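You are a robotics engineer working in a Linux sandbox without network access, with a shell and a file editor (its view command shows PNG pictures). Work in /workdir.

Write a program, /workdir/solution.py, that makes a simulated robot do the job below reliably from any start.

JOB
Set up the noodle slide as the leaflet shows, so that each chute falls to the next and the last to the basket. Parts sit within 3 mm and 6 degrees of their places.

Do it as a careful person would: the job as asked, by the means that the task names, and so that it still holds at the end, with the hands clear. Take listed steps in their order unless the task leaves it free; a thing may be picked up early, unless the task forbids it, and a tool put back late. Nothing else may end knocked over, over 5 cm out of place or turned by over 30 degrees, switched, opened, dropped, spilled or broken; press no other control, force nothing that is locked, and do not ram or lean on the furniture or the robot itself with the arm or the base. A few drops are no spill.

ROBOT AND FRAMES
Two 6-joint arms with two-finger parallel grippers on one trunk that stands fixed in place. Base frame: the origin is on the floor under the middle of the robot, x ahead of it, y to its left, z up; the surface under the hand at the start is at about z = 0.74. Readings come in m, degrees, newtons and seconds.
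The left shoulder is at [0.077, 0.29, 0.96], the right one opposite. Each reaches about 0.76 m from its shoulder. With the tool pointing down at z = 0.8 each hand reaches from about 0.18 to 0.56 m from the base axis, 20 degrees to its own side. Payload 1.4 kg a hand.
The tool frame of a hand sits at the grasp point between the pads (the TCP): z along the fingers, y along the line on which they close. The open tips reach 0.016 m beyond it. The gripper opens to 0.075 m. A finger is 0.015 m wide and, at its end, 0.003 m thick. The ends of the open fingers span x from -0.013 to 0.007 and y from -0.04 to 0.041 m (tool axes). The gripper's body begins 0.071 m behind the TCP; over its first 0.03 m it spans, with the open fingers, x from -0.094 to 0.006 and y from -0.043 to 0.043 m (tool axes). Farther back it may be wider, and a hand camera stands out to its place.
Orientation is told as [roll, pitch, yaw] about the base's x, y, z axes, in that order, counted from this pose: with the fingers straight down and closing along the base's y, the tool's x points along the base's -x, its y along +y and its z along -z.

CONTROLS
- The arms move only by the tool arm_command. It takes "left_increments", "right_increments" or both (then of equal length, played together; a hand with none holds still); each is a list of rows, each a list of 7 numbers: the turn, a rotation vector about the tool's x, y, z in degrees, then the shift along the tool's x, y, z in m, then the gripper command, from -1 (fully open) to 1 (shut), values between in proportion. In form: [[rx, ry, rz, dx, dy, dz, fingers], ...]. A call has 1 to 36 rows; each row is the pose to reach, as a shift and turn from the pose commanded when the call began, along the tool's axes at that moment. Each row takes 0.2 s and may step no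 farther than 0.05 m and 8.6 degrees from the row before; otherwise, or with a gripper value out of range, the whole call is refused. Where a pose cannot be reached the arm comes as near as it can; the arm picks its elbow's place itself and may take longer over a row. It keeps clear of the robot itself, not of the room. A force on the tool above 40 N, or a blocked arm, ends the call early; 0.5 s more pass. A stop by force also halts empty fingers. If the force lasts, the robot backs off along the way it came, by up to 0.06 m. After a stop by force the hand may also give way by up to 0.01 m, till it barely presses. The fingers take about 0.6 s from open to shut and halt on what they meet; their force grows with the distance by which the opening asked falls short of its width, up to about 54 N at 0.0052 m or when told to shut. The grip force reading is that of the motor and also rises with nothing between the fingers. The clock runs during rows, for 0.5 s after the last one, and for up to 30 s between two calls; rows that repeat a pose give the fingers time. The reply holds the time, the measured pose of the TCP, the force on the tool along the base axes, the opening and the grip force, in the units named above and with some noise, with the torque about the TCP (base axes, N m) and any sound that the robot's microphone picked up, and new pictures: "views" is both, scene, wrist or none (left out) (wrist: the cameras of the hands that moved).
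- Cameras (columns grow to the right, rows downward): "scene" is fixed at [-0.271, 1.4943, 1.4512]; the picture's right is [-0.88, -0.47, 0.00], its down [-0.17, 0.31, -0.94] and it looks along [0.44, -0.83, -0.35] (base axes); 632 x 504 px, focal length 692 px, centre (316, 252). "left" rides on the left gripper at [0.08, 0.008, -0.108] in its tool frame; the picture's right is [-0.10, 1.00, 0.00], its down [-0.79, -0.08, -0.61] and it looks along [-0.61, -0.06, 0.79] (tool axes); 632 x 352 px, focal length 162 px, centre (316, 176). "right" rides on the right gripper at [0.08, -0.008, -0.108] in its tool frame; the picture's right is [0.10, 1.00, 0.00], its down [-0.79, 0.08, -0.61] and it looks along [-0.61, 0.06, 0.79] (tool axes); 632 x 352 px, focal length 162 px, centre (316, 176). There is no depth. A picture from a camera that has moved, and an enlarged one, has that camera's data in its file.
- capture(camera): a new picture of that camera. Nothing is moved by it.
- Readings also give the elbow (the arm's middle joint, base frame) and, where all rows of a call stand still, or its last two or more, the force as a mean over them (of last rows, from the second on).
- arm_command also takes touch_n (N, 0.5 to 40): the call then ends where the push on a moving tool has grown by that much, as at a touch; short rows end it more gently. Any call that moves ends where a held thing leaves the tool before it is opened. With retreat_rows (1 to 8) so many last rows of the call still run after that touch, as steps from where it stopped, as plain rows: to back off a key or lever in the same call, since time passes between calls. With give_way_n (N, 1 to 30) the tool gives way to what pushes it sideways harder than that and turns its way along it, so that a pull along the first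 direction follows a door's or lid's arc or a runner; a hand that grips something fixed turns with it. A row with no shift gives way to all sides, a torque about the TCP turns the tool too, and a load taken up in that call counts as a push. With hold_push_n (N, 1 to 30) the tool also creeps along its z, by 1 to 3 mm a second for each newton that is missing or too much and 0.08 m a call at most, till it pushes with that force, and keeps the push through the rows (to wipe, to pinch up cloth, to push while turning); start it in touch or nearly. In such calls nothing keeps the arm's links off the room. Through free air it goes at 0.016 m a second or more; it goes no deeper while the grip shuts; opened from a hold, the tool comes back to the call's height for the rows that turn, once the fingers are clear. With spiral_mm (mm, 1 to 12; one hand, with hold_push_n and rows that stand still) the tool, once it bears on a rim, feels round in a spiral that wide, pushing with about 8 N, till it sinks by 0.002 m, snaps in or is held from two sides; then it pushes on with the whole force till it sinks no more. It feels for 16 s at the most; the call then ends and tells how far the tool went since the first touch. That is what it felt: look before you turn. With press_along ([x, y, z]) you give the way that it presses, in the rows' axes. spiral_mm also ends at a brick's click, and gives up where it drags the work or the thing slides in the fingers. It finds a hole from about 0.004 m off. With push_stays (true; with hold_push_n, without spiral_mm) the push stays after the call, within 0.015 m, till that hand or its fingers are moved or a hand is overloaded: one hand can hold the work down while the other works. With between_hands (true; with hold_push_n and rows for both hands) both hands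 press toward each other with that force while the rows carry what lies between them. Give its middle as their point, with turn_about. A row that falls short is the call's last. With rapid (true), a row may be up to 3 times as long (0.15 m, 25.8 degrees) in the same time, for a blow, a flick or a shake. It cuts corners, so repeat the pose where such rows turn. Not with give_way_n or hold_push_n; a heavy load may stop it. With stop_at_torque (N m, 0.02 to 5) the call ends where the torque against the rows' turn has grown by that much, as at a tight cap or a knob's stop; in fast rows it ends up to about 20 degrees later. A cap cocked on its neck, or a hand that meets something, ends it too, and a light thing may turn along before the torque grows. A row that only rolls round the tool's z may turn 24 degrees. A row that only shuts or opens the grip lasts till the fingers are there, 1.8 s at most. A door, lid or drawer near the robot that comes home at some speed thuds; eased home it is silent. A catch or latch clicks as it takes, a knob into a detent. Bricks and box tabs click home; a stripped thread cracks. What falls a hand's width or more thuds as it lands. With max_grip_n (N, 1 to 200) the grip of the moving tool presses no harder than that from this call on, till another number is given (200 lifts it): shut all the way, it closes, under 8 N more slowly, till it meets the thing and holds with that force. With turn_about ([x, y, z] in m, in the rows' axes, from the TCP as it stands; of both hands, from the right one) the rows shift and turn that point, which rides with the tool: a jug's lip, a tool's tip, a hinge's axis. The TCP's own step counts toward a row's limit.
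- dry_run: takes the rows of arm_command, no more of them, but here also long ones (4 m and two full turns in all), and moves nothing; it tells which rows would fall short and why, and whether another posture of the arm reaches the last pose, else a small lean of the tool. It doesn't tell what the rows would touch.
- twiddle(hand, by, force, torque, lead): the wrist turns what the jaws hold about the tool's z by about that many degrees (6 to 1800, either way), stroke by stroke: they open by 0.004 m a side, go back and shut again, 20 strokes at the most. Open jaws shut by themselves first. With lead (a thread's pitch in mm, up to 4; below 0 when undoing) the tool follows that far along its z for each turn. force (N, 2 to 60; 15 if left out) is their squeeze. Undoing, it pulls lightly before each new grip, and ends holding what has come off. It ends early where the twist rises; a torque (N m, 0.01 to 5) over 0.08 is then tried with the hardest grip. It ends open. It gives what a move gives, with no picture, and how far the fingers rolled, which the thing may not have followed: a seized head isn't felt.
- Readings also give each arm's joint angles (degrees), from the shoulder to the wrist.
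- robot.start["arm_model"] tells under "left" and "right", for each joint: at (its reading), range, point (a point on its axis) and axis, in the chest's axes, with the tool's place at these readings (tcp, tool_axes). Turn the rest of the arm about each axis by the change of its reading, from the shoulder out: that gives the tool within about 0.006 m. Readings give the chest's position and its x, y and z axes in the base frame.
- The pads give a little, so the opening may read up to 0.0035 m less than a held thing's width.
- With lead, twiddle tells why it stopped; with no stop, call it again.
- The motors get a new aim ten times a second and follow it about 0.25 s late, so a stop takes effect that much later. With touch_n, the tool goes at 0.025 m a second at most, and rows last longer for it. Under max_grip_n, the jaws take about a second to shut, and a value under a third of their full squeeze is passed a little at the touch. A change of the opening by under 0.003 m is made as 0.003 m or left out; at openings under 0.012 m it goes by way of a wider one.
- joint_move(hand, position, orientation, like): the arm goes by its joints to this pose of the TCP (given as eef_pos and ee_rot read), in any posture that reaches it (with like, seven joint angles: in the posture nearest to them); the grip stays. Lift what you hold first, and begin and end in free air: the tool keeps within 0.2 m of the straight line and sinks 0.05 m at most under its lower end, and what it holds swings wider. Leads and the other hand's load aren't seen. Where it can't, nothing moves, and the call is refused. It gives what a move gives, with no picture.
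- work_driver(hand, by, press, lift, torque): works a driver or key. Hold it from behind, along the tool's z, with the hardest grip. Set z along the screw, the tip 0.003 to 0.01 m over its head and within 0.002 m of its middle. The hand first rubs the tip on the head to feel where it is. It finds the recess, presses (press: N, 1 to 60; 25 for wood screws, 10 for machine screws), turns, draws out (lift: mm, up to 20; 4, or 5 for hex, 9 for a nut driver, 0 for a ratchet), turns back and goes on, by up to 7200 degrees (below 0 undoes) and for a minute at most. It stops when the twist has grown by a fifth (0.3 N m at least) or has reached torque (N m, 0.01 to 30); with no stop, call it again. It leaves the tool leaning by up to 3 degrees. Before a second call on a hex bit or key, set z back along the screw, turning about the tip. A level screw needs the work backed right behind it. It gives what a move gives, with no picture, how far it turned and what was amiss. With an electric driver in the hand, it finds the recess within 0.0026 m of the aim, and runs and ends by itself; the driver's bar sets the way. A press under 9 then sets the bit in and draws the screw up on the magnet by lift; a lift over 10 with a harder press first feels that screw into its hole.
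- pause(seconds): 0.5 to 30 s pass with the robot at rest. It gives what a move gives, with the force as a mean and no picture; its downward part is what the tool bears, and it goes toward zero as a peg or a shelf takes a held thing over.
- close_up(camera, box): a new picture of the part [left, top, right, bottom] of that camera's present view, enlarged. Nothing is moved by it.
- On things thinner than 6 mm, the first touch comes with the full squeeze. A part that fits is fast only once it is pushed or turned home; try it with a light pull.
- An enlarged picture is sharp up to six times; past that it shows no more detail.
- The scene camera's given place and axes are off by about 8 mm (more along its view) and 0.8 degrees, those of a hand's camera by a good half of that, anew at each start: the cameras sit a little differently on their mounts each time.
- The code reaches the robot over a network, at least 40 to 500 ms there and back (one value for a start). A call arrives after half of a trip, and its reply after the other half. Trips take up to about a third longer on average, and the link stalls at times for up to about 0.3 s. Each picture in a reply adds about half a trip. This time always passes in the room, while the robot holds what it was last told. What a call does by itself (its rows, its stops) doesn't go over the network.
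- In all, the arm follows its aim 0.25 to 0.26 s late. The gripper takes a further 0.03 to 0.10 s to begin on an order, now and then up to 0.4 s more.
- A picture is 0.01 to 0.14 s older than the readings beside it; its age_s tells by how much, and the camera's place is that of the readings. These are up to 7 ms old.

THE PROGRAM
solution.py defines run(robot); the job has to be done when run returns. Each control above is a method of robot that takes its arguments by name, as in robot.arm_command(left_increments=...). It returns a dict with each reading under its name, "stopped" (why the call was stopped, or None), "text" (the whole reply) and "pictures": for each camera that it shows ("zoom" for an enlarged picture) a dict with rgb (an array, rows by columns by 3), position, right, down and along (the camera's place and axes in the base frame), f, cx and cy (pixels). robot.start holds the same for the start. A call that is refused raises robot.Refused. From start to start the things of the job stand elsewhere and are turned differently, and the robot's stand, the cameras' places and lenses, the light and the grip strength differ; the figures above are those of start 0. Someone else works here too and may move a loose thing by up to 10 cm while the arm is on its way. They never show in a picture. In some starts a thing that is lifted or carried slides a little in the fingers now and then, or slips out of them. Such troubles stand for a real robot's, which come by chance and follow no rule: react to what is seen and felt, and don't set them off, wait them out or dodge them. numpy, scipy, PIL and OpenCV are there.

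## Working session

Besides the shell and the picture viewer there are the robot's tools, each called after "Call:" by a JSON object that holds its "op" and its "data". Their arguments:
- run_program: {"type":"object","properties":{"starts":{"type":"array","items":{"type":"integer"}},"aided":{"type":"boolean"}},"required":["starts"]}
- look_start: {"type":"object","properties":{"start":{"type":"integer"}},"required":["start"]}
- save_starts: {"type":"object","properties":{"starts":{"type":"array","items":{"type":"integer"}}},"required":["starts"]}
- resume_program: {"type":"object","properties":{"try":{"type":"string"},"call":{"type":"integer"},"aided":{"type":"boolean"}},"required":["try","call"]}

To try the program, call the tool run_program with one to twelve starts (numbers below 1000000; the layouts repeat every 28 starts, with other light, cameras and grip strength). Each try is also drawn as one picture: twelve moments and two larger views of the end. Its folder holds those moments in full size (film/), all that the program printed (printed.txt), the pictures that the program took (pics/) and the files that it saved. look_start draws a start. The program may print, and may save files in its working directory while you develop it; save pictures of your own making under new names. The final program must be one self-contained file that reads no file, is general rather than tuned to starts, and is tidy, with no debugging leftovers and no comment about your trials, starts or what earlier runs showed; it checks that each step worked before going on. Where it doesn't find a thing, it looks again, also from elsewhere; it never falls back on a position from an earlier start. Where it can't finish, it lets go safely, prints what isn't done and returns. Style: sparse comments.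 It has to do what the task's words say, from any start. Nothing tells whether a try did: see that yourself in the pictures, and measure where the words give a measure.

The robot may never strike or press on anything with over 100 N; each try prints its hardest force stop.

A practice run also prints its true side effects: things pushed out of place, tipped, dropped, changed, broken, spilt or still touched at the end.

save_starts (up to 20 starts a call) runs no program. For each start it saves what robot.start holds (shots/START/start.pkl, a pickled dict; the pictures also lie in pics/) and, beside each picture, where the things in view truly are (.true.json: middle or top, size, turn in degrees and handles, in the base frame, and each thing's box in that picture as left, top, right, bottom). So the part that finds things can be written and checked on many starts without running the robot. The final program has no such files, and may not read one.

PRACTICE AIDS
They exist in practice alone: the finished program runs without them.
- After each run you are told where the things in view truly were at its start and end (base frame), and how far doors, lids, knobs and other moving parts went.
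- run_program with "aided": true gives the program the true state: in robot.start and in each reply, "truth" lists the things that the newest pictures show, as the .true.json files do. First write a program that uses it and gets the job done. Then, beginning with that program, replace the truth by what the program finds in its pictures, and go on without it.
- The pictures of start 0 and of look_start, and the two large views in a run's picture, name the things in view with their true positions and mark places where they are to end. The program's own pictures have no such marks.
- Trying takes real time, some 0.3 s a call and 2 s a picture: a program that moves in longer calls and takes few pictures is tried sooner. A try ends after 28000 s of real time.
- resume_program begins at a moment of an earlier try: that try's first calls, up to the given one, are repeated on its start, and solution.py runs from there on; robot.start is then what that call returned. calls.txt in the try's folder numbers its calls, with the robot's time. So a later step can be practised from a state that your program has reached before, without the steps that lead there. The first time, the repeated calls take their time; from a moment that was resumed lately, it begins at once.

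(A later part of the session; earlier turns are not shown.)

```bash
cd /workdir; cat src/fit.py src/parts.py
```

```text
# ------------------------------------------------- fitting shapes to pictures

def spread(metres, degrees):
    """Covariance of a pose, along and about its own axes."""
    return np.diag(np.r_[np.broadcast_to(metres, 3), rad(np.broadcast_to(degrees, 3))] ** 2)


def carried(D):
    """Maps a small motion of a frame to that of a frame fixed to it at D."""
    R, (x, y, z), out = D[:3, :3].T, D[:3, 3], np.zeros((6, 6))
    out[:3, :3], out[:3, 3:], out[3:, 3:] = R, R @ np.array([[0, z, -y], [-z, 0, x], [y, -x, 0]]), R
    return out


def felt_at(D, doubt):
    return carried(D) @ doubt @ carried(D).T


def level_doubt(T, metres, degrees):
    """A doubt given along and about the room's axes, in those of the pose T."""
    return felt_at(pose(T[:3, :3]), spread(metres, degrees))


class Body:
    """A pose, maybe riding on another body."""

    def __init__(self, T, shape=None, parent=None):
        self.T, self.shape, self.parent = T, shape, parent
        self.match, self.detail, self.seen = 0.0, 0.0, 0

    def place(self):
        return self.T if self.parent is None else self.parent.place() @ self.T

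    def chain(self):
        return [self] + (self.parent.chain() if self.parent else [])

    def step(self, d):
        self.T = nudge(self.T, d)

    def lever(self, place):
        return carried(inv(self.place()) @ place)

    def corners(self, margin=0.0):
        return apply(self.place(), self.shape.middle + CORNERS * (self.shape.high - self.shape.middle + margin))


class View:
    """A picture taken by a camera, which is a body; `screen` holds what of the robot may be in the way."""

    def __init__(self, picture, camera, grey, screen=()):
        self.rgb, self.camera, self.grey, self.screen = picture['rgb'], camera, grey, list(screen)
        self.f, self.centre = picture['f'], np.array([picture['cx'], picture['cy']]) - 0.5
        self.size = np.array(self.rgb.shape[1::-1])
        self.n = picture.get('n')  #DBG
        self.smooth = cv2.GaussianBlur(self.rgb.astype(np.float32), (0, 0), 0.7)

    def pixels(self, X):
        return self.centre + self.f * X[..., :2] / np.maximum(X[..., 2:], 1e-3)

    def project(self, P):
        return self.pixels(apply(inv(self.camera.place()), P))

    def rays(self, pixels):
        d = (np.asarray(pixels, float) - self.centre) / self.f
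        return np.concatenate([d, np.ones(d.shape[:-1] + (1,))], -1)

    def on_level(self, pixels, z):
        T = self.camera.place()
        d = self.rays(pixels) @ T[:3, :3].T
        return T[:3, 3] + d * ((z - T[2, 3]) / np.minimum(d[..., 2:], -1e-6))

    def inside(self, pixels, border=0):
        return ((pixels >= border) & (pixels <= self.size - 1 - border)).all(-1)

    def box_round(self, points):
        """The smallest sharp part of the view that holds the points."""
        p = np.clip(self.project(points), 0, self.size)
        half = self.size / 2 * np.clip((np.ptp(p, axis=0) / self.size).max(), 1 / 6, 1)
        middle = np.clip((p.min(0) + p.max(0)) / 2, half, self.size - half)
        return [int(round(v)) for v in (*(middle - half), *(middle + half))]

    def trace(self, rays, bodies):
        """Depth and paint of what each ray meets first."""
        depth, paint = np.full(len(rays), np.inf), np.zeros(len(rays), int)
        camera = self.camera.place()
        for body in list(bodies) + self.screen:
            D = inv(body.place()) @ camera
            local = rays @ D[:3, :3].T
            step = 1 / np.where(np.abs(local) < 1e-9, 1e-9, local)
            a, b = (body.shape.low - D[:3, 3]) * step, (body.shape.high - D[:3, 3]) * step
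            near = np.flatnonzero(np.maximum(np.minimum(a, b).max(1), 0) <= np.maximum(a, b).min(1))
            for i in np.array_split(near, len(near) // 4000 + 1) if len(near) else ():
                d, tri = cast(D[:3, 3], local[i], body.shape.tris)
                wins = d < depth[i]
                depth[i[wins]], paint[i[wins]] = d[wins], body.shape.paint[tri[wins]]
        return depth, paint


class Outline:
    """Points on a body's visible edges in a view, and the picture's edges near them."""

    def __init__(self, view, body, bodies, spacing=4.0):
        self.view, self.body = view, body
        shape, D = body.shape, inv(view.camera.place()) @ body.place()
        facing = (shape.normals * (inv(D)[:3, 3] - shape.ends[:, :1])).sum(2) > 0
        rim = facing[:, 0] != facing[:, 1]
        edges = np.flatnonzero(rim | facing.all(1) & shape.crease)
        ends = apply(D, shape.ends[edges])
        length = norm(ends[:, 1] - ends[:, 0]) * view.f / np.maximum(ends[..., 2].min(1), 0.08)
        count = np.ceil(length / spacing).astype(int)
        e = np.repeat(edges, count)
        s = (np.arange(len(e)) - np.repeat(np.cumsum(count) - count, count) + 0.5) / np.repeat(count, count)
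        along = shape.ends[e, 1] - shape.ends[e, 0]
        P = shape.ends[e, 0] + s[:, None] * along
        X = apply(D, P)
        p = view.pixels(X)
        tangent = view.pixels(apply(D, P + 1e-4 * unit(along))) - p
        normal = unit(tangent)[:, ::-1] * [1, -1]
        face = np.where(facing[e, 0], 0, 1)
        into = view.pixels(apply(D, P + 1e-4 * shape.inward[e, face])) - p
        normal *= np.where((normal * into).sum(1) > 0, -1, 1)[:, None]
        cell = np.c_[np.floor(p / (0.7 * spacing)), np.round(1.3 * normal)]
        keep = np.flatnonzero((X[:, 2] > 0.03) & view.inside(p, 3))
        if len(keep):
            keep = keep[view.trace(view.rays(p[keep]), bodies)[0] > X[keep, 2] - 0.0008]
            keep = keep[np.unique(cell[keep], axis=0, return_index=True)[1]]
        faint = ~rim[e] & (shape.sides[e, 0] == shape.sides[e, 1])
        if len(keep):
            i, j = keep[spatial.cKDTree(p[keep]).query_pairs(4.5, output_type='ndarray')].T
            gap = np.abs(((p[i] - p[j]) * normal[i]).sum(1))
            crowded = (np.abs((normal[i] * normal[j]).sum(1)) > 0.9) & (gap > 0.6) & (gap < 3.2)
            keep = keep[~(faint[keep] & np.isin(keep, np.r_[i[crowded], j[crowded]]))]
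        self.P, self.p, self.normal, self.rim = P[keep], p[keep], normal[keep], rim[e[keep]]
        beside = np.concatenate([self.p - 2 * self.normal, self.p + 2 * self.normal])
        self.inner, self.outer = view.trace(view.rays(beside), bodies if len(keep) else [])[1].reshape(2, -1)

    def __len__(self):
        return len(self.P)

    def search(self, reach):
        """The likeliest edges on each normal: where they lie, and how well they suit."""
        t = np.arange(-reach - 3, reach + 4, dtype=np.float32)
        line = self.p[:, None] + t[:, None] * self.normal[:, None]
        side = self.normal[:, None, ::-1] * [1, -1]
        colour = sum(cv2.remap(self.view.smooth, (line + k * side).astype(np.float32), None, cv2.INTER_LINEAR,
                               borderMode=cv2.BORDER_REPLICATE) for k in (-1.5, 0, 1.5)) / 3
        slope = norm(colour[:, 3:-1] - colour[:, 1:-3]) / 2
        before, at, after = slope[:, :-2], slope[:, 1:-1], slope[:, 2:]
        contrast = at / (2.5 + 0.03 * colour[:, 3:-3].mean(2))
        suits = np.where((at > before) & (at >= after), contrast ** 3 / (1 + contrast ** 3), 0)
        suits *= self.paint_suits(colour) * self.view.inside(line[:, 3:-3], 2)
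        where = t[3:-3] + 0.5 * (before - after) / np.minimum(before - 2 * at + after, -1e-6)
        best = np.argsort(-suits, axis=1)[:, :5]
        self.where, self.suits = np.take_along_axis(where, best, 1), np.take_along_axis(suits, best, 1)

    def paint_suits(self, colour):
        like, rows = likeness(colour, self.view.grey), np.arange(len(colour))
        inner, outer = self.inner[:, None], self.outer[:, None]
        shade = 0.6 * ramp(colour.max(2), 75, 45)
        within = np.maximum(np.where(inner == OTHER, 0.5, like[rows, 1:-5, self.inner]), shade[:, 1:-5])
        foreign = 1 - like[rows, 5:-1, self.inner] * np.where(np.isin(inner, (WHITE, CREAM, BLACK)), 0.5, 1)
        beyond = np.where(outer == OTHER, foreign, like[rows, 5:-1, self.outer])
        return (0.05 + 0.95 * within) * (0.25 + 0.75 * np.maximum(beyond, shade[:, 5:-1]))

    def linearise(self):
        """How far each point has moved along its normal, and the derivative by the body's pose."""
        D = inv(self.view.camera.place()) @ self.body.place()
        X = apply(D, self.P)
        z = np.maximum(X[:, 2:], 1e-2)
        g = np.c_[self.normal, -(self.normal * X[:, :2] / z).sum(1)] * self.view.f / z @ D[:3, :3]
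        return ((self.view.pixels(X) - self.p) * self.normal).sum(1), np.c_[g, np.cross(self.P, g)]

    def pull(self, now, width):
        """Weight of each point, and the way to the edge that it most likely belongs to."""
        gap = self.where - now[..., None]
        w = self.suits * np.exp(-0.5 * (gap / np.reshape(width, (-1, 1))) ** 2)
        total = w.sum(-1)
        return total / (total + 0.15), (w * gap).sum(-1) / (total + 1e-9)

    def trust(self, width):
        """Neighbouring points err together, so each counts for less than one."""
        return 1 / ((0.5 + 0.3 * width) ** 2 * max(4.0, len(self) / 40))


def outlines_of(views, bodies, sought, reach):
    outlines = [o for o in (Outline(v, b, bodies) for v in views for b in sought) if len(o)]
    for outline in outlines:
        outline.search(reach)
    return outlines


def grade(sought, outlines):
    for body in sought:
        own = [o for o in outlines if o.body is body]
        weight = np.concatenate([o.pull(o.linearise()[0], 1.0)[0] for o in own] + [[0]])
        rim = np.concatenate([o.rim for o in own] + [[True]])
        body.seen, body.match, body.detail = rim.sum(), np.mean(weight[rim] > 0.5), weight.mean()


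def motion(body, place, free):
    """How a frame at `place` that is fixed to the body moves with each of the free bodies."""
    out = np.zeros((6, 6 * len(free)))
    for link in body.chain() if body else ():
        if link in free:
            k = 6 * free.index(link)
            out[:, k:k + 6] = link.lever(place)
    return out


def fit(views, bodies, sought, free, doubt, reaches, rounds=5):
    """Moves the free bodies till the sought ones suit the views. Gives the step and the new doubt."""
    stiffness, taken = inv(doubt), np.zeros(len(doubt))
    for stage, reach in enumerate(reaches):
        outlines = outlines_of(views, bodies, sought, reach)
        levers = [motion(o.body, o.body.place(), free) - motion(o.view.camera, o.body.place(), free) for o in outlines]
        limits = [1.5 + 2 * np.sqrt(np.abs((J @ (M @ inv(stiffness) @ M.T) * J).sum(1)))
                  for M, (_, J) in zip(levers, map(Outline.linearise, outlines))]
        last = reaches[stage + 1] / 3 if stage + 1 < len(reaches) else 0.8
        for widest in np.geomspace(reach / 2, last, rounds):
            H, b = stiffness.copy(), -stiffness @ taken
            for outline, M, limit in zip(outlines, levers, limits):
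                now, J = outline.linearise()
                width = np.minimum(limit, widest)
                weight, gap = outline.pull(now, width)
                weight *= outline.trust(width)
                H += M.T @ (J.T @ (J * weight[:, None])) @ M
                b += M.T @ (J.T @ (weight * gap))
            doubt = inv(H)
            step = doubt @ b
            taken += step
            for body, d in zip(free, step.reshape(-1, 6)):
                body.step(d)
    grade(sought, outlines)
    return taken, (doubt + doubt.T) / 2


def cast_about(views, bodies, body, doubt, reach, starts=40):
    """Moves one body to the best of the poses that are reached from many starts within its doubt."""
    outlines = outlines_of(views, bodies, [body], reach)
    slopes, stiffness = [o.linearise()[1] for o in outlines], inv(doubt)
    x = np.random.default_rng(0).multivariate_normal(np.zeros(6), doubt, starts)
    x[0] = 0
    for width in np.geomspace(reach / 5, 1.5, 10):
        H, b = np.tile(stiffness, (starts, 1, 1)), -x @ stiffness
        worth = (x * b).sum(1) / 2
        for outline, J in zip(outlines, slopes):
            weight, gap = outline.pull(x @ J.T, width)
            worth += weight.sum(1) / 2
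            weight *= outline.trust(width)
            H += (J.T * weight[:, None]) @ J
            b += (weight * gap) @ J
        x = x + np.linalg.solve(H, b[..., None])[..., 0]
    body.step(x[worth.argmax()])


class Belief:
    """The joint doubt of all uncertain bodies: a Kalman filter on their poses."""

    def __init__(self):
        self.bodies, self.doubt = [], np.zeros((0, 0))

    def rows(self, bodies):
        return np.array([6 * self.bodies.index(b) + k for b in bodies for k in range(6)], int)

    def add(self, body, doubt):
        self.drop(body)
        self.bodies = self.bodies + [body]
        self.doubt = np.pad(self.doubt, (0, 6))
        self.loosen(body, doubt)
        return body

    def drop(self, *bodies):
        others = [b for b in self.bodies if b not in bodies]
        self.bodies, self.doubt = others, self.doubt[np.ix_(*[self.rows(others)] * 2)]

    def loosen(self, body, doubt, keep=1.0):
        rows = self.rows([body])
        self.doubt[rows] *= keep
        self.doubt[:, rows] *= keep
        self.doubt[np.ix_(rows, rows)] += doubt

    def lever(self, body, frame):
        return motion(body, body.place(), self.bodies) - motion(frame, body.place(), self.bodies)

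    def doubt_of(self, body, frame=None):
        M = self.lever(body, frame)
        return M @ self.doubt @ M.T

    def hang(self, body, parent):
        """Gives a body another parent, leaving it where it is."""
        F = np.eye(len(self.doubt))
        F[self.rows([body])] = self.lever(body, parent)
        self.doubt = F @ self.doubt @ F.T
        body.T, body.parent = inv(parent.place()) @ body.place() if parent else body.place(), parent
        self.loosen(body, spread(2e-5, 0.002))

    def freeze(self, body):
        """A copy that stays behind, yet still profits from what is learnt later."""
        copy = self.add(Body(np.eye(4), parent=body), np.zeros((6, 6)))
        self.hang(copy, None)
        return copy

    def save(self):
        return self.bodies, self.doubt.copy(), [dict(vars(b)) for b in self.bodies]

    def restore(self, saved):
        self.bodies, self.doubt = saved[0], saved[1].copy()
        for body, state in zip(self.bodies, saved[2]):
            vars(body).update(state)

    def fit(self, views, bodies, sought, reaches):
        links = [link for body in [v.camera for v in views] + list(sought) for link in body.chain()]
        free = [b for b in self.bodies if b in links]
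        rows = self.rows(free)
        before = self.doubt[np.ix_(rows, rows)]
        taken, after = fit(views, bodies, sought, free, before, reaches)
        gain = np.linalg.solve(before, self.doubt[rows]).T
        for body, d in zip(self.bodies, (gain @ taken).reshape(-1, 6)):
            if body not in free:
                body.step(d)
        self.doubt = self.doubt - gain @ (before - after) @ gain.T
        self.doubt = (self.doubt + self.doubt.T) / 2


# ---------------------------------------------------------------- the hand (mm)

OPEN = 0.075
FINGER = np.array([(-72, -93, 19, 12), (-64, -93, 21, 12), (-48, -59, 19, 8), (-35, -45, 14, 7), (-20, -31, 7.5, 6),
                   (-2, -19, 4, 4), (15, -6.5, 2, 2)])  # z, x of the back edge, thickness in front and behind


def fingers_shape(width):
    lofts, y = [], 500 * width
    for s in 1, -1:
        rings = np.array([[(6, s * y, z), (6, s * (y + front), z), (x, s * (y + back), z), (x, s * y, z)][::s]
                          for z, x, front, back in FINGER])
        lofts.append(loft([np.tile(rings[0].mean(0), (4, 1)), *rings, np.tile(rings[-1].mean(0), (4, 1))], BLACK))
    return Shape(*lofts)


PALM = Shape(squared([(0, 0, -96), (50, 46, -96), (50, 46, -70), (0, 0, -70)], BLACK, (-42, 0)),
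             turned([(0, -210), (32, -210), (32, -96), (0, -96)], BLACK, (-44, 0), n=8))
CAMERA_HOUSING = Shape(turned([(0, -139), (17, -129), (17, -111), (0, -101)], BLACK, (89, 0), n=8))


def hand_balls(width):
    """Centres and radii, with some room to spare, of balls that fill the hand."""
    balls = [(x, y, -82, 18) for x in (-81, -56, -31, -7) for y in (-30, -10, 10, 30)]
    balls += [(-44, 0, z, 35) for z in (-115, -145, -175)] + [(-80, 0, -112, 22), (89, 9, -120, 18), (89, -9, -120, 18)]
    balls += [(x, 0, -123, 12) for x in (0, 20, 40, 60)]
    for z in 14, 8, 1, -7, -16, -27, -39, -52, -64:
        back, r = np.interp(z, FINGER[:, 0], FINGER[:, 1]), max(np.interp(z, FINGER[:, 0], FINGER[:, 2]) / 2, 1.5)
        for x in np.linspace(6 - r, back + r, int((6 - back) / max(7, 1.8 * r)) + 1):
            balls += [(x, s * (500 * width + r), z, r + 2 - z / 35) for s in (1, -1)]
    balls = np.array(balls) / 1000
    return balls[:, :3], balls[:, 3]


# ----------------------------------------------------------------- the toy (mm)

TABLE, DECK = 0.74, 22
PEGS = (-35, -70), (-95, 25), (0, 85)
RECESSES = (-28, 7.5), (42, 7.5), (112, 7.5)
PUMP_POCKET, BASKET_POCKET = (120, 85, 21, 26), (90, -70, 44.25, 29.7)
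RECESS_DEPTH, POCKET_DEPTH, PEG_HEIGHT = 7.5, 15, 12
POST_HEIGHT, PUMP_HEIGHT, RISER_HEIGHT = 50, 50, 205
TROUGH = pose(about(EY, rad(4.8)), (0, 0, 0.0342))


def base_shape():
    a = np.arange(24) * math.pi / 12
    circle = np.c_[np.cos(a), np.sin(a)]
    square = np.array([(1, -1), (1, 0), (1, 1), (0, 1), (-1, 1), (-1, 0), (-1, -1), (0, -1)])
    lofts, holes = [squared([(0, 0, 3), (150, 118, 3), (150, 118, DECK), (0, 0, DECK)], BLUE, ghost=[2])], []
    lofts += [peg(6, DECK, DECK + PEG_HEIGHT, GREEN, BLUE, at) for at in PEGS]
    for at in RECESSES:
        floor = DECK - RECESS_DEPTH
        lofts.append(turned([(25, DECK), (24, DECK), (24, floor), (0, floor)], BLUE, at, ghost=[0]))
        holes.append(circle * 24.3 + at)
    for x, y, a, b in PUMP_POCKET, BASKET_POCKET:
        floor = DECK - POCKET_DEPTH
        lofts.append(squared([(a + 1, b + 1, DECK), (a, b, DECK), (a, b, floor), (0, 0, floor)], BLUE, (x, y), [0]))
        holes.append(square * (a, b) + (x, y))
    return Shape(*lofts, pierced(square * (150, 118), holes, DECK, BLUE))


def chute_shape():
    a = np.linspace(0, math.pi, 15)

    def bowl(r):
        return np.r_[[(-r, 9.4)], np.c_[-r * np.cos(a), -r * np.sin(a)], [(r, 9.4)]]

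    def ring(section, x):
        return 1000 * apply(TROUGH, np.c_[np.full(len(section), x), section] / 1000)

    wall, seam = np.r_[bowl(19.1), bowl(17)[::-1]], np.r_[bowl(18), bowl(18)[::-1]]
    dam, hub, cut = bowl(17.01), np.zeros((17, 2)), [CREAM] * 34
    return Shape(loft([ring(seam, -85), ring(wall, -85), ring(wall, 85), ring(seam, 85)],
                      [cut, [GREEN] * 16 + [CREAM] * 18, cut]),
                 loft([ring(hub, -84.99), ring(dam, -84.99), ring(dam, -81.5), ring(hub, -81.5)], CREAM),
                 turned([(0, 0), (13.5, 0), (13.5, 17.6)], GREEN))


def spout_shape():
    section = (4, 16.5), (5, 17.5), (5, 25), (4, 26), (-4, 26), (-5, 25), (-5, 17.5), (-4, 16.5)
    return Shape(turned([(0, 0), (10.5, 0), (10.5, 26.8), (9.3, 28), (0, 28)], YELLOW),
                 turned([(0, 1), (5.8, 1), (7, 2.2), (7, 26), (5.8, 27.2), (0, 27.2)], YELLOW, (50.4, 0)),
                 loft([[(x, y, z) for y, z in section] for x in (7.5, 49)], YELLOW), sharp=False)


def grasps(points, width, headings, best_lean, side_leans=(0,), backs=(0, 6), spares=(17,), frame=np.eye(4), cost=0):
    """Rows of: tool pose in the part's frame, width there, opening to come with, cost. Later choices cost more."""
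    choices = grid(range(len(points)), range(len(backs)), range(len(spares)), headings, np.arange(-120, 121, 7.5), side_leans)
    (k, b, s), (heading, lean, side) = choices[:, :3].astype(int).T, choices[:, 3:].T
    tools = frame @ pose(hand_axes(rad(heading), rad(lean), rad(side)), np.array(points)[k] / 1000)
    tools = tools @ pose(p=np.outer(np.array(backs)[b], -EZ / 1000))
    cost = cost + 0.3 * k + 0.7 * b + 2.5 * s + ((lean - best_lean) / 40) ** 2 + np.minimum((side / 30) ** 2, 3)
    return tools, np.full(len(k), width / 1000), np.minimum((width + np.array(spares)[s]) / 1000, OPEN), cost


class Kind:
    """`turns`: how many ways round it looks alike. `ups`: which of its directions may point up when it lies still."""

    def __init__(self, name, shape, solids, turns, ups=(EZ,), yaws=(0, 360), floor=0, paints=None):
        self.name, self.shape, self.solids, self.yaws, self.round = name, shape, solids, rad(yaws), turns > 4
        self.turns, self.floor = upright((0, 0, 0), np.arange(turns) * 2 * math.pi / turns), floor / 1000
        rests = [pose(Rotation.align_vectors([EZ], [up])[0].as_matrix()) for up in ups]
        self.rests = [moved(T, -apply(T, shape.middle) * (1, 1, 0) - apply(T, shape.points)[:, 2].min() * EZ) for T in rests]
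        self.paints = paints or sorted(set(shape.paint))
        self.core, self.skin = self.dots(0.6, 0.02), self.dots(1, 0.016)

    def dots(self, scale, gap):
        dots = np.concatenate([apply(frame, grid(*[np.linspace(-h, h, int(2 * h / gap) + 2)
                                                   for h in scale * (half - 0.3 * corner * (EX + EY))]))
                               for frame, half, corner in self.solids])
        return dots[(np.abs(dots - self.shape.middle) < self.shape.high - self.shape.middle + 0.025).all(1)]

    def fitted(self, entry, slack, force, *families, untouched=slice(0)):
        """`entry`: how deep it goes into its place; `slack`: how far off it may be as it enters (mm)."""
        self.entry, self.slack, self.force = entry / 1000, slack / 1000, force
        tools, widths, openings, costs = (np.concatenate(column) for column in zip(*families))
        free = np.zeros(len(tools), bool)
        for opening in np.unique(openings):
            centres, radii = hand_balls(opening)
            free[openings == opening] = clearance(apply(tools[openings == opening], centres), radii, self.solids) > 0
        pads = np.array([(x, s, z) for z in range(-20, 16, 5) for s in (500, -500) for x in (6, np.interp(z, FINGER[:, 0], FINGER[:, 1]))])
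        pads = pads * np.where([0, 1, 0], widths[:, None, None], 1) / 1000
        free &= clearance(apply(tools, pads), 0, self.solids[untouched]) > -0.0005
        self.grasps, self.widths, self.openings, self.costs = tools[free], widths[free], openings[free], costs[free]
        keys = np.round((self.turns[:, None] @ self.grasps).reshape(len(self.turns), -1, 16) @ np.sqrt(np.arange(2, 18)), 7)
        self.family = np.unique(keys.min(0), return_inverse=True)[1]
        return self


def tray(name, paint, *beside):
    a = rad(np.arange(4)[:, None] * 90 + [0, 30, 60, 90]).ravel()
    centres, ways = np.repeat([(1, 1), (-1, 1), (-1, -1), (1, -1)], 4, 0) * (98, 148), np.c_[np.cos(a), np.sin(a)]
    rings = [np.c_[centres * (r > 0) + r * ways, np.full(16, z)] for r, z in ((0, 0), (14, 0), (17, 10), (15, 13), (10, 5), (0, 5))]
    rims = [solid(4, 165, 0, 13, at=(s * 111, 0)) for s in (1, -1)] + [solid(115, 4, 0, 13, at=(0, s * 161)) for s in (1, -1)]
    return Kind(name, Shape(loft(rings, paint), sharp=False), [solid(115, 165, 0, 5), *rims, *beside], 1, yaws=(-25, 25), floor=5)


def leaflet():
    slant = pose(about(EY, rad(28)))
    rings = [1000 * apply(slant, np.array([(x, -y, z), (x, y, z), (-x, y, z), (-x, -y, z)]) / 1000)
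             for x, y, z in ((0, 0, 0), (1, 210, 0), (1, 210, 297), (0, 0, 297))]
    return Kind('leaflet', Shape(loft(rings, WHITE)), [solid(8, 212, 0, 300, at=(4, 0), frame=slant)], 1,
                yaws=(-30, 30), paints=[OTHER])


ROUND, CROSSWISE = np.arange(0, 360, 15), np.array([0, 180])
SIDES, ALL_FACES = [EZ, EY, -EY, -EZ], [EZ, EX, EY, -EZ]
ALONG_TROUGH = TROUGH @ pose(about(EY, math.pi / 2))
BASE = Kind('base', base_shape(), [solid(150, 118, -20, DECK)] + [solid(6, 6, DECK, DECK + PEG_HEIGHT, at=at) for at in PEGS],
            1, floor=DECK)
CLOTHS = solid(150, 150, 0, 60, at=(0, -355))
FIXTURES = tray('red tray', RED, CLOTHS), tray('brown tray', BROWN), leaflet()
POST = Kind('post', Shape(turned([(0, 0), (13.5, 0), (13.1, 6), (13.1, 40), (13.55, 50), (0, 50)], GREEN),
                          peg(6, 50, 62, CREAM, GREEN)), [rod(13.5, 0, 50), solid(6, 6, 50, 62)], 4, [EZ, EX]
            ).fitted(PEG_HEIGHT, 1.7, 200, grasps([(0, 0, 22), (0, 0, 30)], 26, ROUND, 22, spares=(17, 9)))
CUP = Kind('cup', Shape(turned([(0, 0), (21.2, 0), (27.2, 49.8), (24.45, 49.8), (19, 5), (0, 5)], [OTHER] * 2 + [NAVY] * 3)),
           [rod(24, 0, 25), rod(27, 25, 50)], 24, [EZ, (1, 0, 0.12), -EZ], paints=[NAVY]
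           ).fitted(RECESS_DEPTH, 1.8, 25, grasps([(0, 0, 38)], 53, ROUND, 10, spares=(17, 10)))
DISH = Kind('dish', Shape(turned([(0, 0), (22.5, 0), (22.5, 24), (19.8, 24), (19.8, 15), (0, 15)], [WHITE] * 4 + [OTHER])),
            [rod(22.5, 0, 24)], 24, paints=[GREEN]
            ).fitted(RECESS_DEPTH, 1.5, 30, grasps([(0, 0, 27)], 45, ROUND, 5, backs=[0]))
PUMP = Kind('pump', Shape(squared([(0, 0, 0), (20, 25, 0), (20, 25, 50), (4.4, 4.4, 50), (4.4, 4.4, 38), (0, 0, 38)], WHITE)),
            [solid(20, 25, 0, 50)], 2, ALL_FACES
            ).fitted(POCKET_DEPTH, 1.0, 40, grasps([(0, 0, 36), (0, 10, 36), (0, -10, 36)], 40, CROSSWISE + 90, 15, spares=(17, 9)),
                     grasps([(0, 0, 36), (8, 0, 36), (-8, 0, 36)], 50, CROSSWISE, 15, spares=(17, 9)))
BASKET = Kind('basket', Shape(squared([(0, 0, 0), (42.5, 28, 0), (42.5, 28, 38), (39.5, 25, 38), (39.5, 25, 3), (0, 0, 3)], WHITE)),
              [solid(42.5, 28, 0, 38)], 2, ALL_FACES
              ).fitted(POCKET_DEPTH, 1.7, 30, grasps([(0, 0, 36), (15, 0, 36), (-15, 0, 36)], 56, CROSSWISE, 10, backs=[0]))
CHUTE = Kind('chute', chute_shape(), [rod(13.5, 0, 18), solid(8, 19.5, -85, 85, at=(-1.4, 0), frame=ALONG_TROUGH),
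                                      solid(14.4, 18.3, -85, 85, 14, (5, 0), ALONG_TROUGH)], 1, [EZ, EY, -EY, (-0.084, 0, -1)]
             ).fitted(PEG_HEIGHT, 1.7, 40, grasps([(0, 0, 36), (20, 0, 34.5), (-20, 0, 37.5)], 39, CROSSWISE, 10, range(-40, 41, 10)),
                      grasps([(30, 0, -5), (-30, 0, -5)], 28.5, CROSSWISE, 0, (-90, 90), backs=[-2], frame=TROUGH))
RISER = Kind('riser', Shape(turned([(0, 12), (7.5, 12), (7.5, 193), (0, 193)], WHITE), peg(4.2, 193, 205, WHITE, WHITE),
                            squared([(0, 0, 0), (2.7, 2.7, 0), (4.2, 4.2, 2.3), (4.2, 4.2, 12)], WHITE)),
             [rod(7.5, 0, 205)], 4, [EZ, EX]
             ).fitted(PEG_HEIGHT, 1.6, 200, grasps([(0, 0, z) for z in (70, 95, 120, 145, 170)], 15, ROUND, 50, backs=(0, 11)))
SPOUT = Kind('spout', spout_shape(), [rod(10.5, 0, 28), rod(7, 1, 27, (50.4, 0)), solid(25, 5, 16.5, 26, at=(25, 0))], 1, SIDES
             ).fitted(PEG_HEIGHT, 1.6, 200, grasps([(0, 0, 20)], 21, np.arange(0, 360, 7.5), 20, backs=(0, 7, 10, 13), spares=(17, 9)),
                      grasps([(23.5, 0, 17)], 68, CROSSWISE + 90, 20, backs=(0, 7), cost=2),
                      untouched=slice(1, 3))
STOCK = {PUMP: 1, BASKET: 1, CUP: 2, DISH: 1, POST: 6, CHUTE: 3, RISER: 1, SPOUT: 1}


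class Part(Body):
    def __init__(self, kind, T):
        super().__init__(T, kind.shape)
        self.kind = kind

    def solids(self):
        return placed(self.kind.solids, self.place())


class Slot:
    """Where a part belongs: on the base, or on the part in an earlier slot."""

    def __init__(self, name, kind, on=None, at=(0, 0), z=0, yaw=0):
        self.name, self.kind, self.on, self.part = name, kind, on, None
        self.T = upright(np.r_[at, z] / 1000, rad(yaw))
        self.home = self.T if on is None else on.home @ self.T


def leaflet_steps():
    pump = Slot('pump', PUMP, None, PUMP_POCKET[:2], DECK - POCKET_DEPTH)
    steps = [pump, Slot('basket', BASKET, None, BASKET_POCKET[:2], DECK - POCKET_DEPTH)]
    steps += [Slot(kind.name, kind, None, at, DECK - RECESS_DEPTH) for kind, at in zip((CUP, CUP, DISH), RECESSES[1:] + RECESSES[:1])]
    towers = [Slot('post', POST, None, at, DECK) for at in PEGS]
    steps += towers
    for name, yaw in ('lowest chute', 0), ('middle chute', -90), ('highest chute', 180):
        steps.append(Slot(name, CHUTE, towers[0], z=POST_HEIGHT, yaw=yaw))
        towers = [Slot('post', POST, below, z=POST_HEIGHT) for below in towers[1:]]
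        steps += towers
    riser = Slot('riser', RISER, pump, z=PUMP_HEIGHT - PEG_HEIGHT)
    return steps + [riser, Slot('spout', SPOUT, riser, z=RISER_HEIGHT - PEG_HEIGHT, yaw=180)]
```

```bash
cd /workdir; cat src/arm.py src/seek.py src/plan.py
```

```text
# -------------------------------------------------------------------- the robot

class Setback(Exception):
    """A step that did not work out."""


def camera_of(picture):
    U, _, V = np.linalg.svd(np.c_[picture['right'], picture['down'], picture['along']])
    return pose(U @ V, picture['position'])


class Eye:
    def __init__(self, robot, name, camera):
        self.robot, self.name, self.camera = robot, name, camera
        first = robot.start['pictures'][name]
        self.whole = View(first, camera, grey_of(first['rgb']))

    def picture(self, box):
        return self.robot.close_up(camera=self.name, box=box)['pictures']['zoom']


class Joints(Body):
    """The tool's pose by the joints' readings, whose errors are learnt."""

    def __init__(self, arm):
        super().__init__(None)
        self.arm, self.read, self.error = arm, np.zeros(6), np.zeros(6)

    def step(self, d):
        self.error = self.error + d
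        self.T = self.arm.fk(self.read + self.error)

    def lever(self, place):
        return carried(inv(self.T) @ place) @ self.arm.jacobian(self.read + self.error)


class Arm(Chain):
    """Angles are the true ones: the readings with the learnt errors put right."""
    FLEX = spread(0.0008, 0.2)
    BALLS = [(1, (0.02, 0, 0.17), 0.06), (2, (0.04, 0, 0.29), 0.06), (2, (0.11, 0, 0.324), 0.05),
             (2, (0.19, 0, 0.324), 0.05), (2, (0.265, 0, 0.324), 0.055), (3, (0.3, 0, 0.36), 0.045),
             (3, (0.339, 0, 0.384), 0.05)]

    def __init__(self, robot, side, belief):
        self.robot, self.side, self.belief, self.sign = robot, side, belief, 1 if side == 'left' else -1
        super().__init__(self.sign)
        self.joints = belief.add(Joints(self), np.eye(6) * rad(2) ** 2)
        self.hand = belief.add(Body(np.eye(4), PALM, self.joints), self.FLEX)
        self.fingers = belief.add(Body(np.eye(4), None, self.hand), spread(0.0006, 0.3))
        self.note(robot.start)
        self.aim, self.opening, self.held, self.held_width = self.reading, OPEN, None, 0.0
        self.mount = inv(self.reading) @ camera_of(robot.start['pictures'][side])
        self.eye = Eye(robot, side, belief.add(Body(self.mount, None, self.hand), spread(0.004, 0.5)))
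        self.parking = rad([25 * self.sign, -35, 25, 25, 0, 0])

    @property
    def q(self):
        return self.joints.read + self.joints.error

    @property
    def tool(self):
        return self.fingers.place()

    def solve(self, tools):
        """Joint angles that come as near to the tool poses as the joints allow."""
        q = self.ik(tools @ inv(self.hand.T @ self.fingers.T), math.cos(rad(12)))
        return np.clip(q, self.LOW + self.joints.error + rad(1), self.HIGH + self.joints.error - rad(1))

    def note(self, reply):
        turn = Rotation.from_euler('xyz', reply[self.side + '_ee_rot'], degrees=True).as_matrix()
        self.width, self.force = reply[self.side + '_width'], np.array(reply[self.side + '_ft_force'])
        self.fingers.shape = fingers_shape(self.width)
        before = self.joints.read
        self.read(pose(turn @ TOOL_DOWN, reply[self.side + '_eef_pos']))
        keep = 0.95 * math.exp(-norm(self.joints.read - before) / rad(25))
        self.hand.T = blend(np.eye(4), self.hand.T, keep)
        self.belief.loosen(self.hand, (1 - keep ** 2) * self.FLEX, keep)

    def read(self, T):
        q = self.ik(T)
        self.reading, self.joints.read = T, q if np.isfinite(q).all() else self.joints.read
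        self.joints.step(0)

    def balls(self, q, width):
        """Balls that fill the arm and the hand, for rows of joint angles."""
        links, (centres, radii) = self.links(q), hand_balls(width)
        centres = [apply(links[k], [point]) for k, point, _ in self.BALLS] + [apply(links[-1] @ self.HOME, centres)]
        return np.concatenate(centres, -2), np.r_[[r for _, _, r in self.BALLS], radii]

    def view(self, points=None, box=None):
        picture = self.eye.picture(box or self.eye.whole.box_round(points))
        self.read(camera_of(picture) @ inv(self.mount))
        return View(picture, self.eye.camera, self.eye.whole.grey, [self.hand, self.fingers])

    def send(self, poses, **options):
        """Rows toward poses as they would be read."""
        fingers = 1 - 2 * self.opening / OPEN
        rows = [[float(v) for v in (*deg(d[3:]), *d[:3], fingers)] for d in offset(self.aim, np.array(poses))]
        try:
            reply = self.robot.arm_command(**{self.side + '_increments': rows}, **options)
        except self.robot.Refused as why:
            raise Setback(why)
        self.note(reply)
        self.aim = self.reading if reply['stopped'] else poses[-1]
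        if reply['stopped']:
            raise Setback(reply['stopped'])

    def rows(self, start, path, pace):
        """Rows along a path of joint angles, easing in and out."""
        path = np.concatenate([np.linspace(a, b, int(np.abs(b - a).max() / rad(3)) + 2)[1:]
                               for a, b in zip([self.ik(start) + self.joints.error, *path], path)])
        poses = np.r_[[start], self.fk(path - self.joints.error)]
        gaps = offset(poses[:-1], poses[1:])
        length = np.r_[0, np.cumsum(np.maximum(norm(gaps[:, :3]), norm(gaps[:, 3:]) / rad(200)) / pace + 1e-9)]
        count = int(length[-1]) + (3 if length[-1] > 0.7 else 1)
        speed = np.minimum(np.minimum(np.arange(count) + 1, np.arange(count)[::-1] + 1), 3)
        s = np.interp(np.cumsum(speed) / speed.sum() * length[-1], length, np.arange(len(length)))
        k = np.minimum(s.astype(int), len(gaps) - 1)
        return list(nudge(poses[k], gaps[k] * (s - k)[:, None]))

    def follow(self, *legs, pace=0.03, rest=4, **options):
        """Goes along paths of joint angles, one after the other, and comes to rest."""
        rows = [self.aim]
        for leg in legs:
            rows += self.rows(rows[-1], leg, pace)
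        rows = rows[1:] + rows[-1:] * rest
        for k in range(0, len(rows), 36):
            self.send(rows[k:k + 36], **options)
        lag = offset(self.aim, self.reading)
        if norm(lag[:3]) > 0.02 or norm(lag[3:]) > rad(5):
            say('LAG', mmdeg(lag))  #DBG
            self.aim = self.reading
            raise Setback('the arm fell short')

    def straight(self, *tools, **options):
        """Goes in straight lines through tool poses."""
        tools = [self.fk(self.ik(self.aim) + self.joints.error) @ self.hand.T @ self.fingers.T, *tools]
        self.follow(*[self.solve(blend(a, b, np.linspace(0, 1, 7)[1:])) for a, b in zip(tools, tools[1:])], **options)

    def grip(self, opening, force=200):
        self.opening = opening
        self.send([self.aim] * 4, max_grip_n=force)


# ------------------------------------------------------------- finding things

def sharpness(difference, level):
    contrast = difference / (6 + 0.07 * level)
    return contrast ** 2 / (1 + contrast ** 2)


class Survey:
    """Several views laid over each other on level planes: where edges and paints agree, something stands."""
    CELL, LAYER, BINS, TOP = 0.0025, 0.006, 8, 0.07

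    def __init__(self, views, low, high):
        self.views, self.layers = views, {}
        self.cells = np.stack(np.meshgrid(*[np.arange(a, b, self.CELL) for a, b in zip(low, high)], indexing='ij'), -1)
        self.size = self.cells.shape[:2]
        self.likeness, self.clear = [likeness(v.smooth, v.grey) for v in views], []
        for view in views:
            clear = np.ones(view.rgb.shape[:2], np.float32)
            for body in view.screen:
                for triangle in view.project(apply(body.place(), body.shape.tris)):
                    cv2.fillConvexPoly(clear, triangle.astype(np.int32), 0)
            self.clear.append(cv2.erode(clear, np.ones((9, 9)), borderValue=0))

    def sights(self, z):
        """For each view: the block of cells it shows at this height, their pixels, and how much it counts there."""
        points = np.dstack([self.cells, np.full(self.size, z)])
        for k, view in enumerate(self.views):
            pixels, eye = view.project(points).astype(np.float32), view.camera.place()[:3, 3]
            weight = cv2.remap(self.clear[k], pixels, None, cv2.INTER_NEAREST) * ramp(norm(points - eye), 0.75, 0.3)
            for block in ndimage.find_objects((weight > 0).astype(int)):
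                yield k, block, points[block], np.ascontiguousarray(pixels[block]), weight[block].astype(np.float32)

    def layer(self, n):
        """Maps of edges in each direction, then of each paint; from 0 to 255."""
        if n not in self.layers:
            total, count = np.zeros(self.size + (self.BINS + PAINTS,), np.float32), np.full(self.size, 0.02, np.float32)
            turn = np.arange(self.BINS) * math.pi / self.BINS
            for k, block, _, pixels, weight in self.sights(TABLE + n * self.LAYER):
                rgb = cv2.remap(self.views[k].smooth, pixels, None, cv2.INTER_LINEAR, borderMode=cv2.BORDER_REPLICATE)
                gx, gy = (cv2.Sobel(rgb, -1, *order, scale=0.25) for order in ((0, 1), (1, 0)))
                way = np.arctan2(2 * (gx * gy).sum(2), (gx * gx - gy * gy).sum(2)) / 2
                steep = norm(np.hypot(gx, gy))
                edges = sharpness(steep, rgb.mean(2))[..., None] * np.cos(way[..., None] - turn, dtype=np.float32) ** 12
                edges = cv2.dilate(edges * (steep > 0.6 * cv2.dilate(steep, np.ones((3, 3))))[..., None], np.ones((3, 3)))
                paints = self.likeness[k][tuple(np.clip(pixels + 0.5, 0, self.views[k].size - 1).astype(int).T[::-1])].swapaxes(0, 1)
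                paints[..., OTHER] = np.minimum(edges[..., :3].max(2), edges[..., 3:6].max(2))
                total[block] += weight[..., None] * np.dstack([np.maximum(edges - 0.5 * np.roll(edges, self.BINS // 2, 2), 0), paints])
                count[block] += weight
            self.layers[n] = np.ascontiguousarray(np.moveaxis(255 * total / count[..., None], 2, 0), np.uint8)
        return self.layers[n]

    def gather(self, points, channels, level):
        """The mean of the maps at these offsets from every cell."""
        total, (w, h) = np.zeros(self.size, np.uint16), self.size
        for (i, j), z, channel in zip(np.round(points[:, :2] / self.CELL).astype(int), points[:, 2], channels):
            if abs(i) < w and abs(j) < h:
                maps = self.layer(round((level + z - TABLE) / self.LAYER))[:, max(i, 0):w + min(i, 0), max(j, 0):h + min(j, 0)]
                total[max(-i, 0):w + min(-i, 0), max(-j, 0):h + min(-j, 0)] += maps[channel].max(0)
        return total / np.float32(255 * len(points))

    def scores(self, kind, rest, level):
        """How well the thing's outline from above and its paint suit each cell, for some yaws."""
        above = View(dict(rgb=np.zeros((400, 400, 3)), f=2000, cx=200, cy=200), Body(pose(np.diag([1, -1, -1]), 3 * EZ)), None)
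        body = Body(rest, kind.shape)
        outline = Outline(above, body, [body], 3)
        rim, core = apply(rest, outline.P), apply(rest, kind.core)
        some = np.flatnonzero(outline.rim & (rim[:, 2] < self.TOP))
        some, core = some[::len(some) // 80 + 1], core[core[:, 2] < self.TOP]
        rim, core, ways = rim[some], core[::len(core) // 40 + 1], np.arctan2(-outline.normal[some, 1], outline.normal[some, 0])
        span = np.diff(kind.yaws)[0] / (len(kind.turns) if abs(rest[2, 2]) > 0.99 else 1)
        yaws = kind.yaws[0] + np.linspace(0, span, int(span * norm(rim[:, :2]).max() / 0.006) + 2)[:-1]
        paints = [[self.BINS + p for p in kind.paints]] * len(core)
        for yaw in yaws:
            bins = np.round((ways + yaw) * self.BINS / math.pi).astype(int)[:, None] % self.BINS
            R = about(EZ, yaw)
            yield yaw, self.gather(rim @ R.T, bins, level) * self.gather(core @ R.T, paints, level)

    def poles(self, radius, level):
        """How much each cell looks like the foot of a white pole."""
        total, count = np.zeros(self.size, np.float32), np.full(self.size, 3, np.float32)
        for z in np.arange(0.03, 0.18, 0.025):
            for k, block, points, _, weight in self.sights(level + z):
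                view = self.views[k]
                across = unit(np.cross(points - view.camera.place()[:3, 3], EZ))
                inner, outer = (radius - 0.002) * across, (radius + 0.002) * across
                a, b, c, d, middle, above = (
                    cv2.remap(view.smooth, view.project(points + step).astype(np.float32), None, cv2.INTER_LINEAR)
                    for step in (-outer, -inner, inner, outer, 0, 0.012 * EZ))
                sides = np.minimum(sharpness(norm(a - b), b.mean(2)), sharpness(norm(d - c), c.mean(2)))
                even = 1 - sharpness(norm(middle - above), middle.mean(2))
                pole = sides * even * likeness(middle, view.grey)[..., WHITE] * ramp(np.minimum(b, c).mean(2) / (middle.mean(2) + 1), 0.3, 0.6)
                total[block] += weight * cv2.dilate(pole, np.ones((3, 3)))
                count[block] += weight
        yield 0.0, total / count

    def guesses(self, kind, rest, level):
        """The likeliest places, each with a score and its likeliest poses."""
        standing = kind is RISER and rest[2, 2] > 0.9
        yaws, scores = zip(*(self.poles(kind.shape.high[0], level) if standing else self.scores(kind, rest, level)))
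        scores = ndimage.gaussian_filter(np.array(scores), (0, 0.7, 0.7))
        best = scores.max(0)
        peaks = np.argwhere((best == ndimage.maximum_filter(best, 9)) & (best > 0.1))
        for i, j in peaks[np.argsort(-best[tuple(peaks.T)])[:80]]:
            near = scores[:, max(i - 4, 0):i + 5, max(j - 4, 0):j + 5]
            by_yaw = near.max((1, 2))
            tops = np.flatnonzero((by_yaw == ndimage.maximum_filter(by_yaw, 5, mode='wrap')) & (by_yaw > 0.7 * best[i, j]))
            tops = tops[np.argsort(-by_yaw[tops])[:2]]
            cells = [np.unravel_index(near[k].argmax(), near.shape[1:]) + np.maximum((i - 4, j - 4), 0) for k in tops]
            yield best[i, j], [upright((*self.cells[tuple(c)], level), yaws[k]) @ rest for k, c in zip(tops, cells)]


def level_at(points, things):
    """The height of the highest floor under these points."""
    return TABLE + max([t.kind.floor for t in things
                        if (np.abs(apply(inv(t.T), points)[..., :2]) < t.shape.high[:2]).all(-1).any()] + [0])


def overlap(part, things):
    points = apply(part.place(), part.kind.core)
    return max([np.mean(distance(points, block) < 0.001) for thing in things if thing is not part
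                for block in thing.solids() if not thing.kind.floor or thing.kind is BASE] + [0])


def settle(views, things, part, starts, doubt, reaches):
    """Moves a part to the best fit from several starts."""
    tries, bodies = [], [t for t in things if t is not part] + [part]
    for part.T in starts:
        fit(views, bodies, [part], [part], doubt, reaches)
        tries.append((part.detail, dict(vars(part))))
    vars(part).update(max(tries, key=lambda t: t[0])[1])
    return part


def candidates(survey, things, kind, rest, height, most):
    for score, starts in survey.guesses(kind, rest, height):
        part = Part(kind, starts[0])
        centre = apply(part.T, kind.shape.middle)
        level = level_at(centre if kind in STOCK else apply(part.T, kind.core), things)
        starts = [moved(T, (level - height) * EZ) for T in starts]
        part.T = starts[0]
        if abs(level - height) < 0.01 and overlap(part, things) < 0.1 and (level == TABLE or kind in STOCK):
            views = [v for v in survey.views if v.inside(v.project(centre), -60)]
            doubt = level_doubt(part.T, [0.006, 0.006, 0.002], [1.5, 1.5, 15])
            part.score = score  #DBG
            yield settle(views, things, part, starts, doubt, (10, 5, 3))
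            most -= 1
            if not most:
                return


def find(survey, things, kind, count, enough):
    """Adds up to `count` things of a kind; it is sought lying in other ways, or on the base, only if need be."""
    found = []
    for rests, height in (kind.rests[:1], 0.003), (kind.rests[1:], 0.003), (kind.rests * (kind in STOCK), BASE.floor):
        if len(found) < count:
            parts = [part for rest in rests for part in candidates(survey, things + found, kind, rest, TABLE + height, count - len(found) + 3)]
            for part in sorted(parts, key=lambda part: -part.match):
                if len(found) < count and part.match > enough and part.seen > 30 and overlap(part, found) < 0.1:
                    found.append(part)
            say('find', kind.name, *['%.2f%s%s' % (p.match, where(p.T), '*' * (p in found)) for p in parts if p.match > 0.4])  #DBG
    things += found


# ---------------------------------------------------------------------- planning

BACK, LIFT, HOP = 0.06, 0.025, 7.0
FURNITURE = [solid(2000, 2000, 0, 1000 * TABLE), rod(60, 0, 2000), rod(70, 0, 1000, (60, 300)), rod(70, 0, 1000, (60, -300))]


def gaps(arm, q, width, solids, load=None):
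    """The room left round the arm, the hand and its load, for rows of joint angles."""
    (centres, radii), n = arm.balls(q, width), len(arm.BALLS)
    groups = [(centres[:, :n], radii[:n]), (centres[:, n:], radii[n:])]
    if load:
        groups.append((apply(arm.fk(q) @ load.T, load.kind.skin), 0.005))
    return np.min([clearance(c, r, solids) for c, r in groups], 0)


def rate(arm, tools, openings, entry, solids):
    """The cost of working at each tool pose: coming or going along the fingers, and straight up or down."""
    ways = [tools, moved(tools, 0.006 * EZ), moved(tools, (entry + LIFT) * EZ), tools @ shift(z=-BACK / 2), tools @ shift(z=-BACK)]
    q, cost = arm.ik(np.stack(ways, 1)), np.full(len(tools), np.inf)
    margin = arm.margin(q).min(1)
    for opening in np.unique(openings):
        k = np.flatnonzero((margin > rad(3)) & (openings == opening))
        if len(k):
            gap = gaps(arm, q[k].reshape(-1, 6), opening, solids).reshape(len(k), -1)
            tight = ramp(gap[:, 1:].min(1), 0.01, 0) ** 2 + ramp(margin[k], rad(18), rad(3)) ** 2
            tight += ramp(q[k, :, 2].min(1), rad(-38), rad(-67)) ** 2
            cost[k] = np.where(gap.min(1) > 0, 5 * tight, np.inf)
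    return cost


def grasp_costs(arm, kind, T, solids, dearest=np.inf):
    costs, k = np.full(len(kind.costs), np.inf), kind.costs < dearest
    costs[k] = rate(arm, T @ kind.grasps[k], kind.openings[k], kind.entry, solids) + kind.costs[k] / 2
    return costs


def by_family(kind, costs):
    """The least cost among grasps that the part's symmetry makes alike."""
    least = np.full(kind.family.max() + 1, np.inf)
    np.minimum.at(least, kind.family, costs)
    return least


def spots(part, things, rests):
    """Free places, spread over the trays and the table's front, where a part can be set down."""
    kind, others = part.kind, [t for t in things if t is not part]
    solids, out = [block for t in others for block in t.solids()], []
    for rest in rests:
        span = 2 * math.pi / (len(kind.turns) if abs(rest[2, 2]) > 0.99 else 1)
        for yaw in np.arange(0, span - 0.01, rad(45)):
            places = grid(np.arange(0.29, 0.62, 0.02), np.arange(-0.5, 0.51, 0.02), [TABLE])
            places[:, 2] = [level_at(p, others) for p in places]
            poses = upright(places, yaw) @ rest
            skin = apply(poses, kind.skin)
            strip = (places[:, 0] < 0.38) & (np.abs(places[:, 1]) < 0.35) & (skin[..., 0].min(1) > 0.26)
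            usable = np.where(places[:, 2] > TABLE, places[:, 2] < TABLE + 0.01, strip)
            room = clearance(skin + 0.001 * EZ, 0, solids)
            skin[..., 2] = TABLE + 0.04
            free = np.where(usable & (room > 0), clearance(skin, 0, solids, 0.06), 0)
            for _ in range(8):
                k = free.argmax()
                if free[k] > 0.015:
                    out.append(poses[k])
                    free[norm(places - places[k]) < 0.11] = 0
    return out


def plan(arms, things, parts, slot, shunned=()):
    """The first stage of the cheapest way of one of the parts to the slot: part, arm, grasp, and a stop if it needs one."""
    best = np.inf, None
    for rests, dearest, content in (0, 1, 1.5), (0, 9, HOP + 1), (1, 3, 3 * HOP), (4, 9, 0):
        for part in parts:
            kind, solids = part.kind, FURNITURE + [block for t in things if t is not part for block in t.solids()]
            poses = [part.place(), slot] + spots(part, things, kind.rests[:rests] if kind is not RISER else [])
            costs = np.array([[grasp_costs(arm, kind, T, solids, dearest) for T in poses] for arm in arms])
            for arm, grasp in shunned:
                costs[arms.index(arm), 0] += 6 * (norm(offset(grasp, part.place() @ kind.grasps) * [30, 30, 30, 3, 3, 3]) < 1)
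            least = np.array([[by_family(kind, row) for row in rows] for rows in costs])
            stage = np.array([(least[:, [k]] + least).min((0, 2)) for k in range(len(poses))]) + HOP
            left = csgraph.dijkstra(np.where(np.isfinite(stage), stage, 0), indices=1)
            total = costs[:, :1] + least[..., kind.family] + np.r_[np.inf, left[1:]][:, None]
            a, k, g = np.unravel_index(total.argmin(), total.shape)
            best = min(best, (total[a, k, g], (part, arms[a], g, poses[k] if k > 1 else None)), key=lambda b: b[0])
            if rests and best[0] < content:
                break
        if best[0] < content:
            break
    return best


def route(arm, goal, width, solids, margin, rng):
    """Joint angles to pass through on a clear way to the goal, or None."""
    load, count, ends = arm.held, 240, np.array([arm.q, goal])
    stir = rng.normal(size=(count, 6)) * rad([15, 25, 20, 10, 15, 15]) * rng.uniform(0.1, 1, (count, 1))
    stir[:, 1] = -np.abs(stir[:, 1])
    stir[:, 3] -= (stir[:, 1] + stir[:, 2]) * rng.uniform(0.3, 1, count)
    nodes = ends[0] + np.outer(rng.uniform(-0.5, 1.5, count).clip(0, 1), ends[1] - ends[0]) + stir
    ways_out = np.r_[np.outer([0.03, 0.06, 0.09], EZ), rng.uniform((-0.09, -0.06, 0), (0.02, 0.06, 0.1), (12, 3))]
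    nodes = np.concatenate([nodes, *arm.ik(moved(arm.fk(ends), ways_out[:, None]))])
    nodes = nodes[arm.margin(nodes) > rad(6)]
    tips, room = arm.fk(ends)[:, :3, 3], gaps(arm, ends, width, solids, load) - 0.002

    def tipped(q):
        return tilt_of(arm.fk(q) @ load.T) if load and load.kind is DISH else np.zeros(len(q))

    def clear(q):
        need = (room + 10 * margin * norm(arm.fk(q)[:, None, :3, 3] - tips)).min(1).clip(max=margin)
        return (gaps(arm, q, width, solids, load) >= need) & (tipped(q) < tipped(ends).max() + rad(15))

    nodes = np.r_[ends, nodes[clear(nodes)]]
    places = arm.fk(nodes)[:, :3, 3]
    length = norm(places[:, None] - places) + 0.15 * norm(nodes[:, None] - nodes)
    low = ramp(places[:, 2] - TABLE, 0.13, 0.05)
    cost, checked = length + 0.04 + 1.5 * (low[:, None] + low) * norm(places[:, None, :2] - places[:, :2]), set()
    for _ in range(400):
        far, onward = csgraph.dijkstra(cost, indices=1, return_predecessors=True)
        if not np.isfinite(far[0]):
            break
        path = [0]
        while path[-1] != 1:
            path.append(onward[path[-1]])
        for a, b in zip(path, path[1:]):
            if (a, b) not in checked and not clear(np.linspace(nodes[a], nodes[b], int(length[a, b] / 0.012) + 3)).all():
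                cost[a, b] = cost[b, a] = 0
                break
            checked.add((a, b))
        else:
            return nodes[path[1:]]
```

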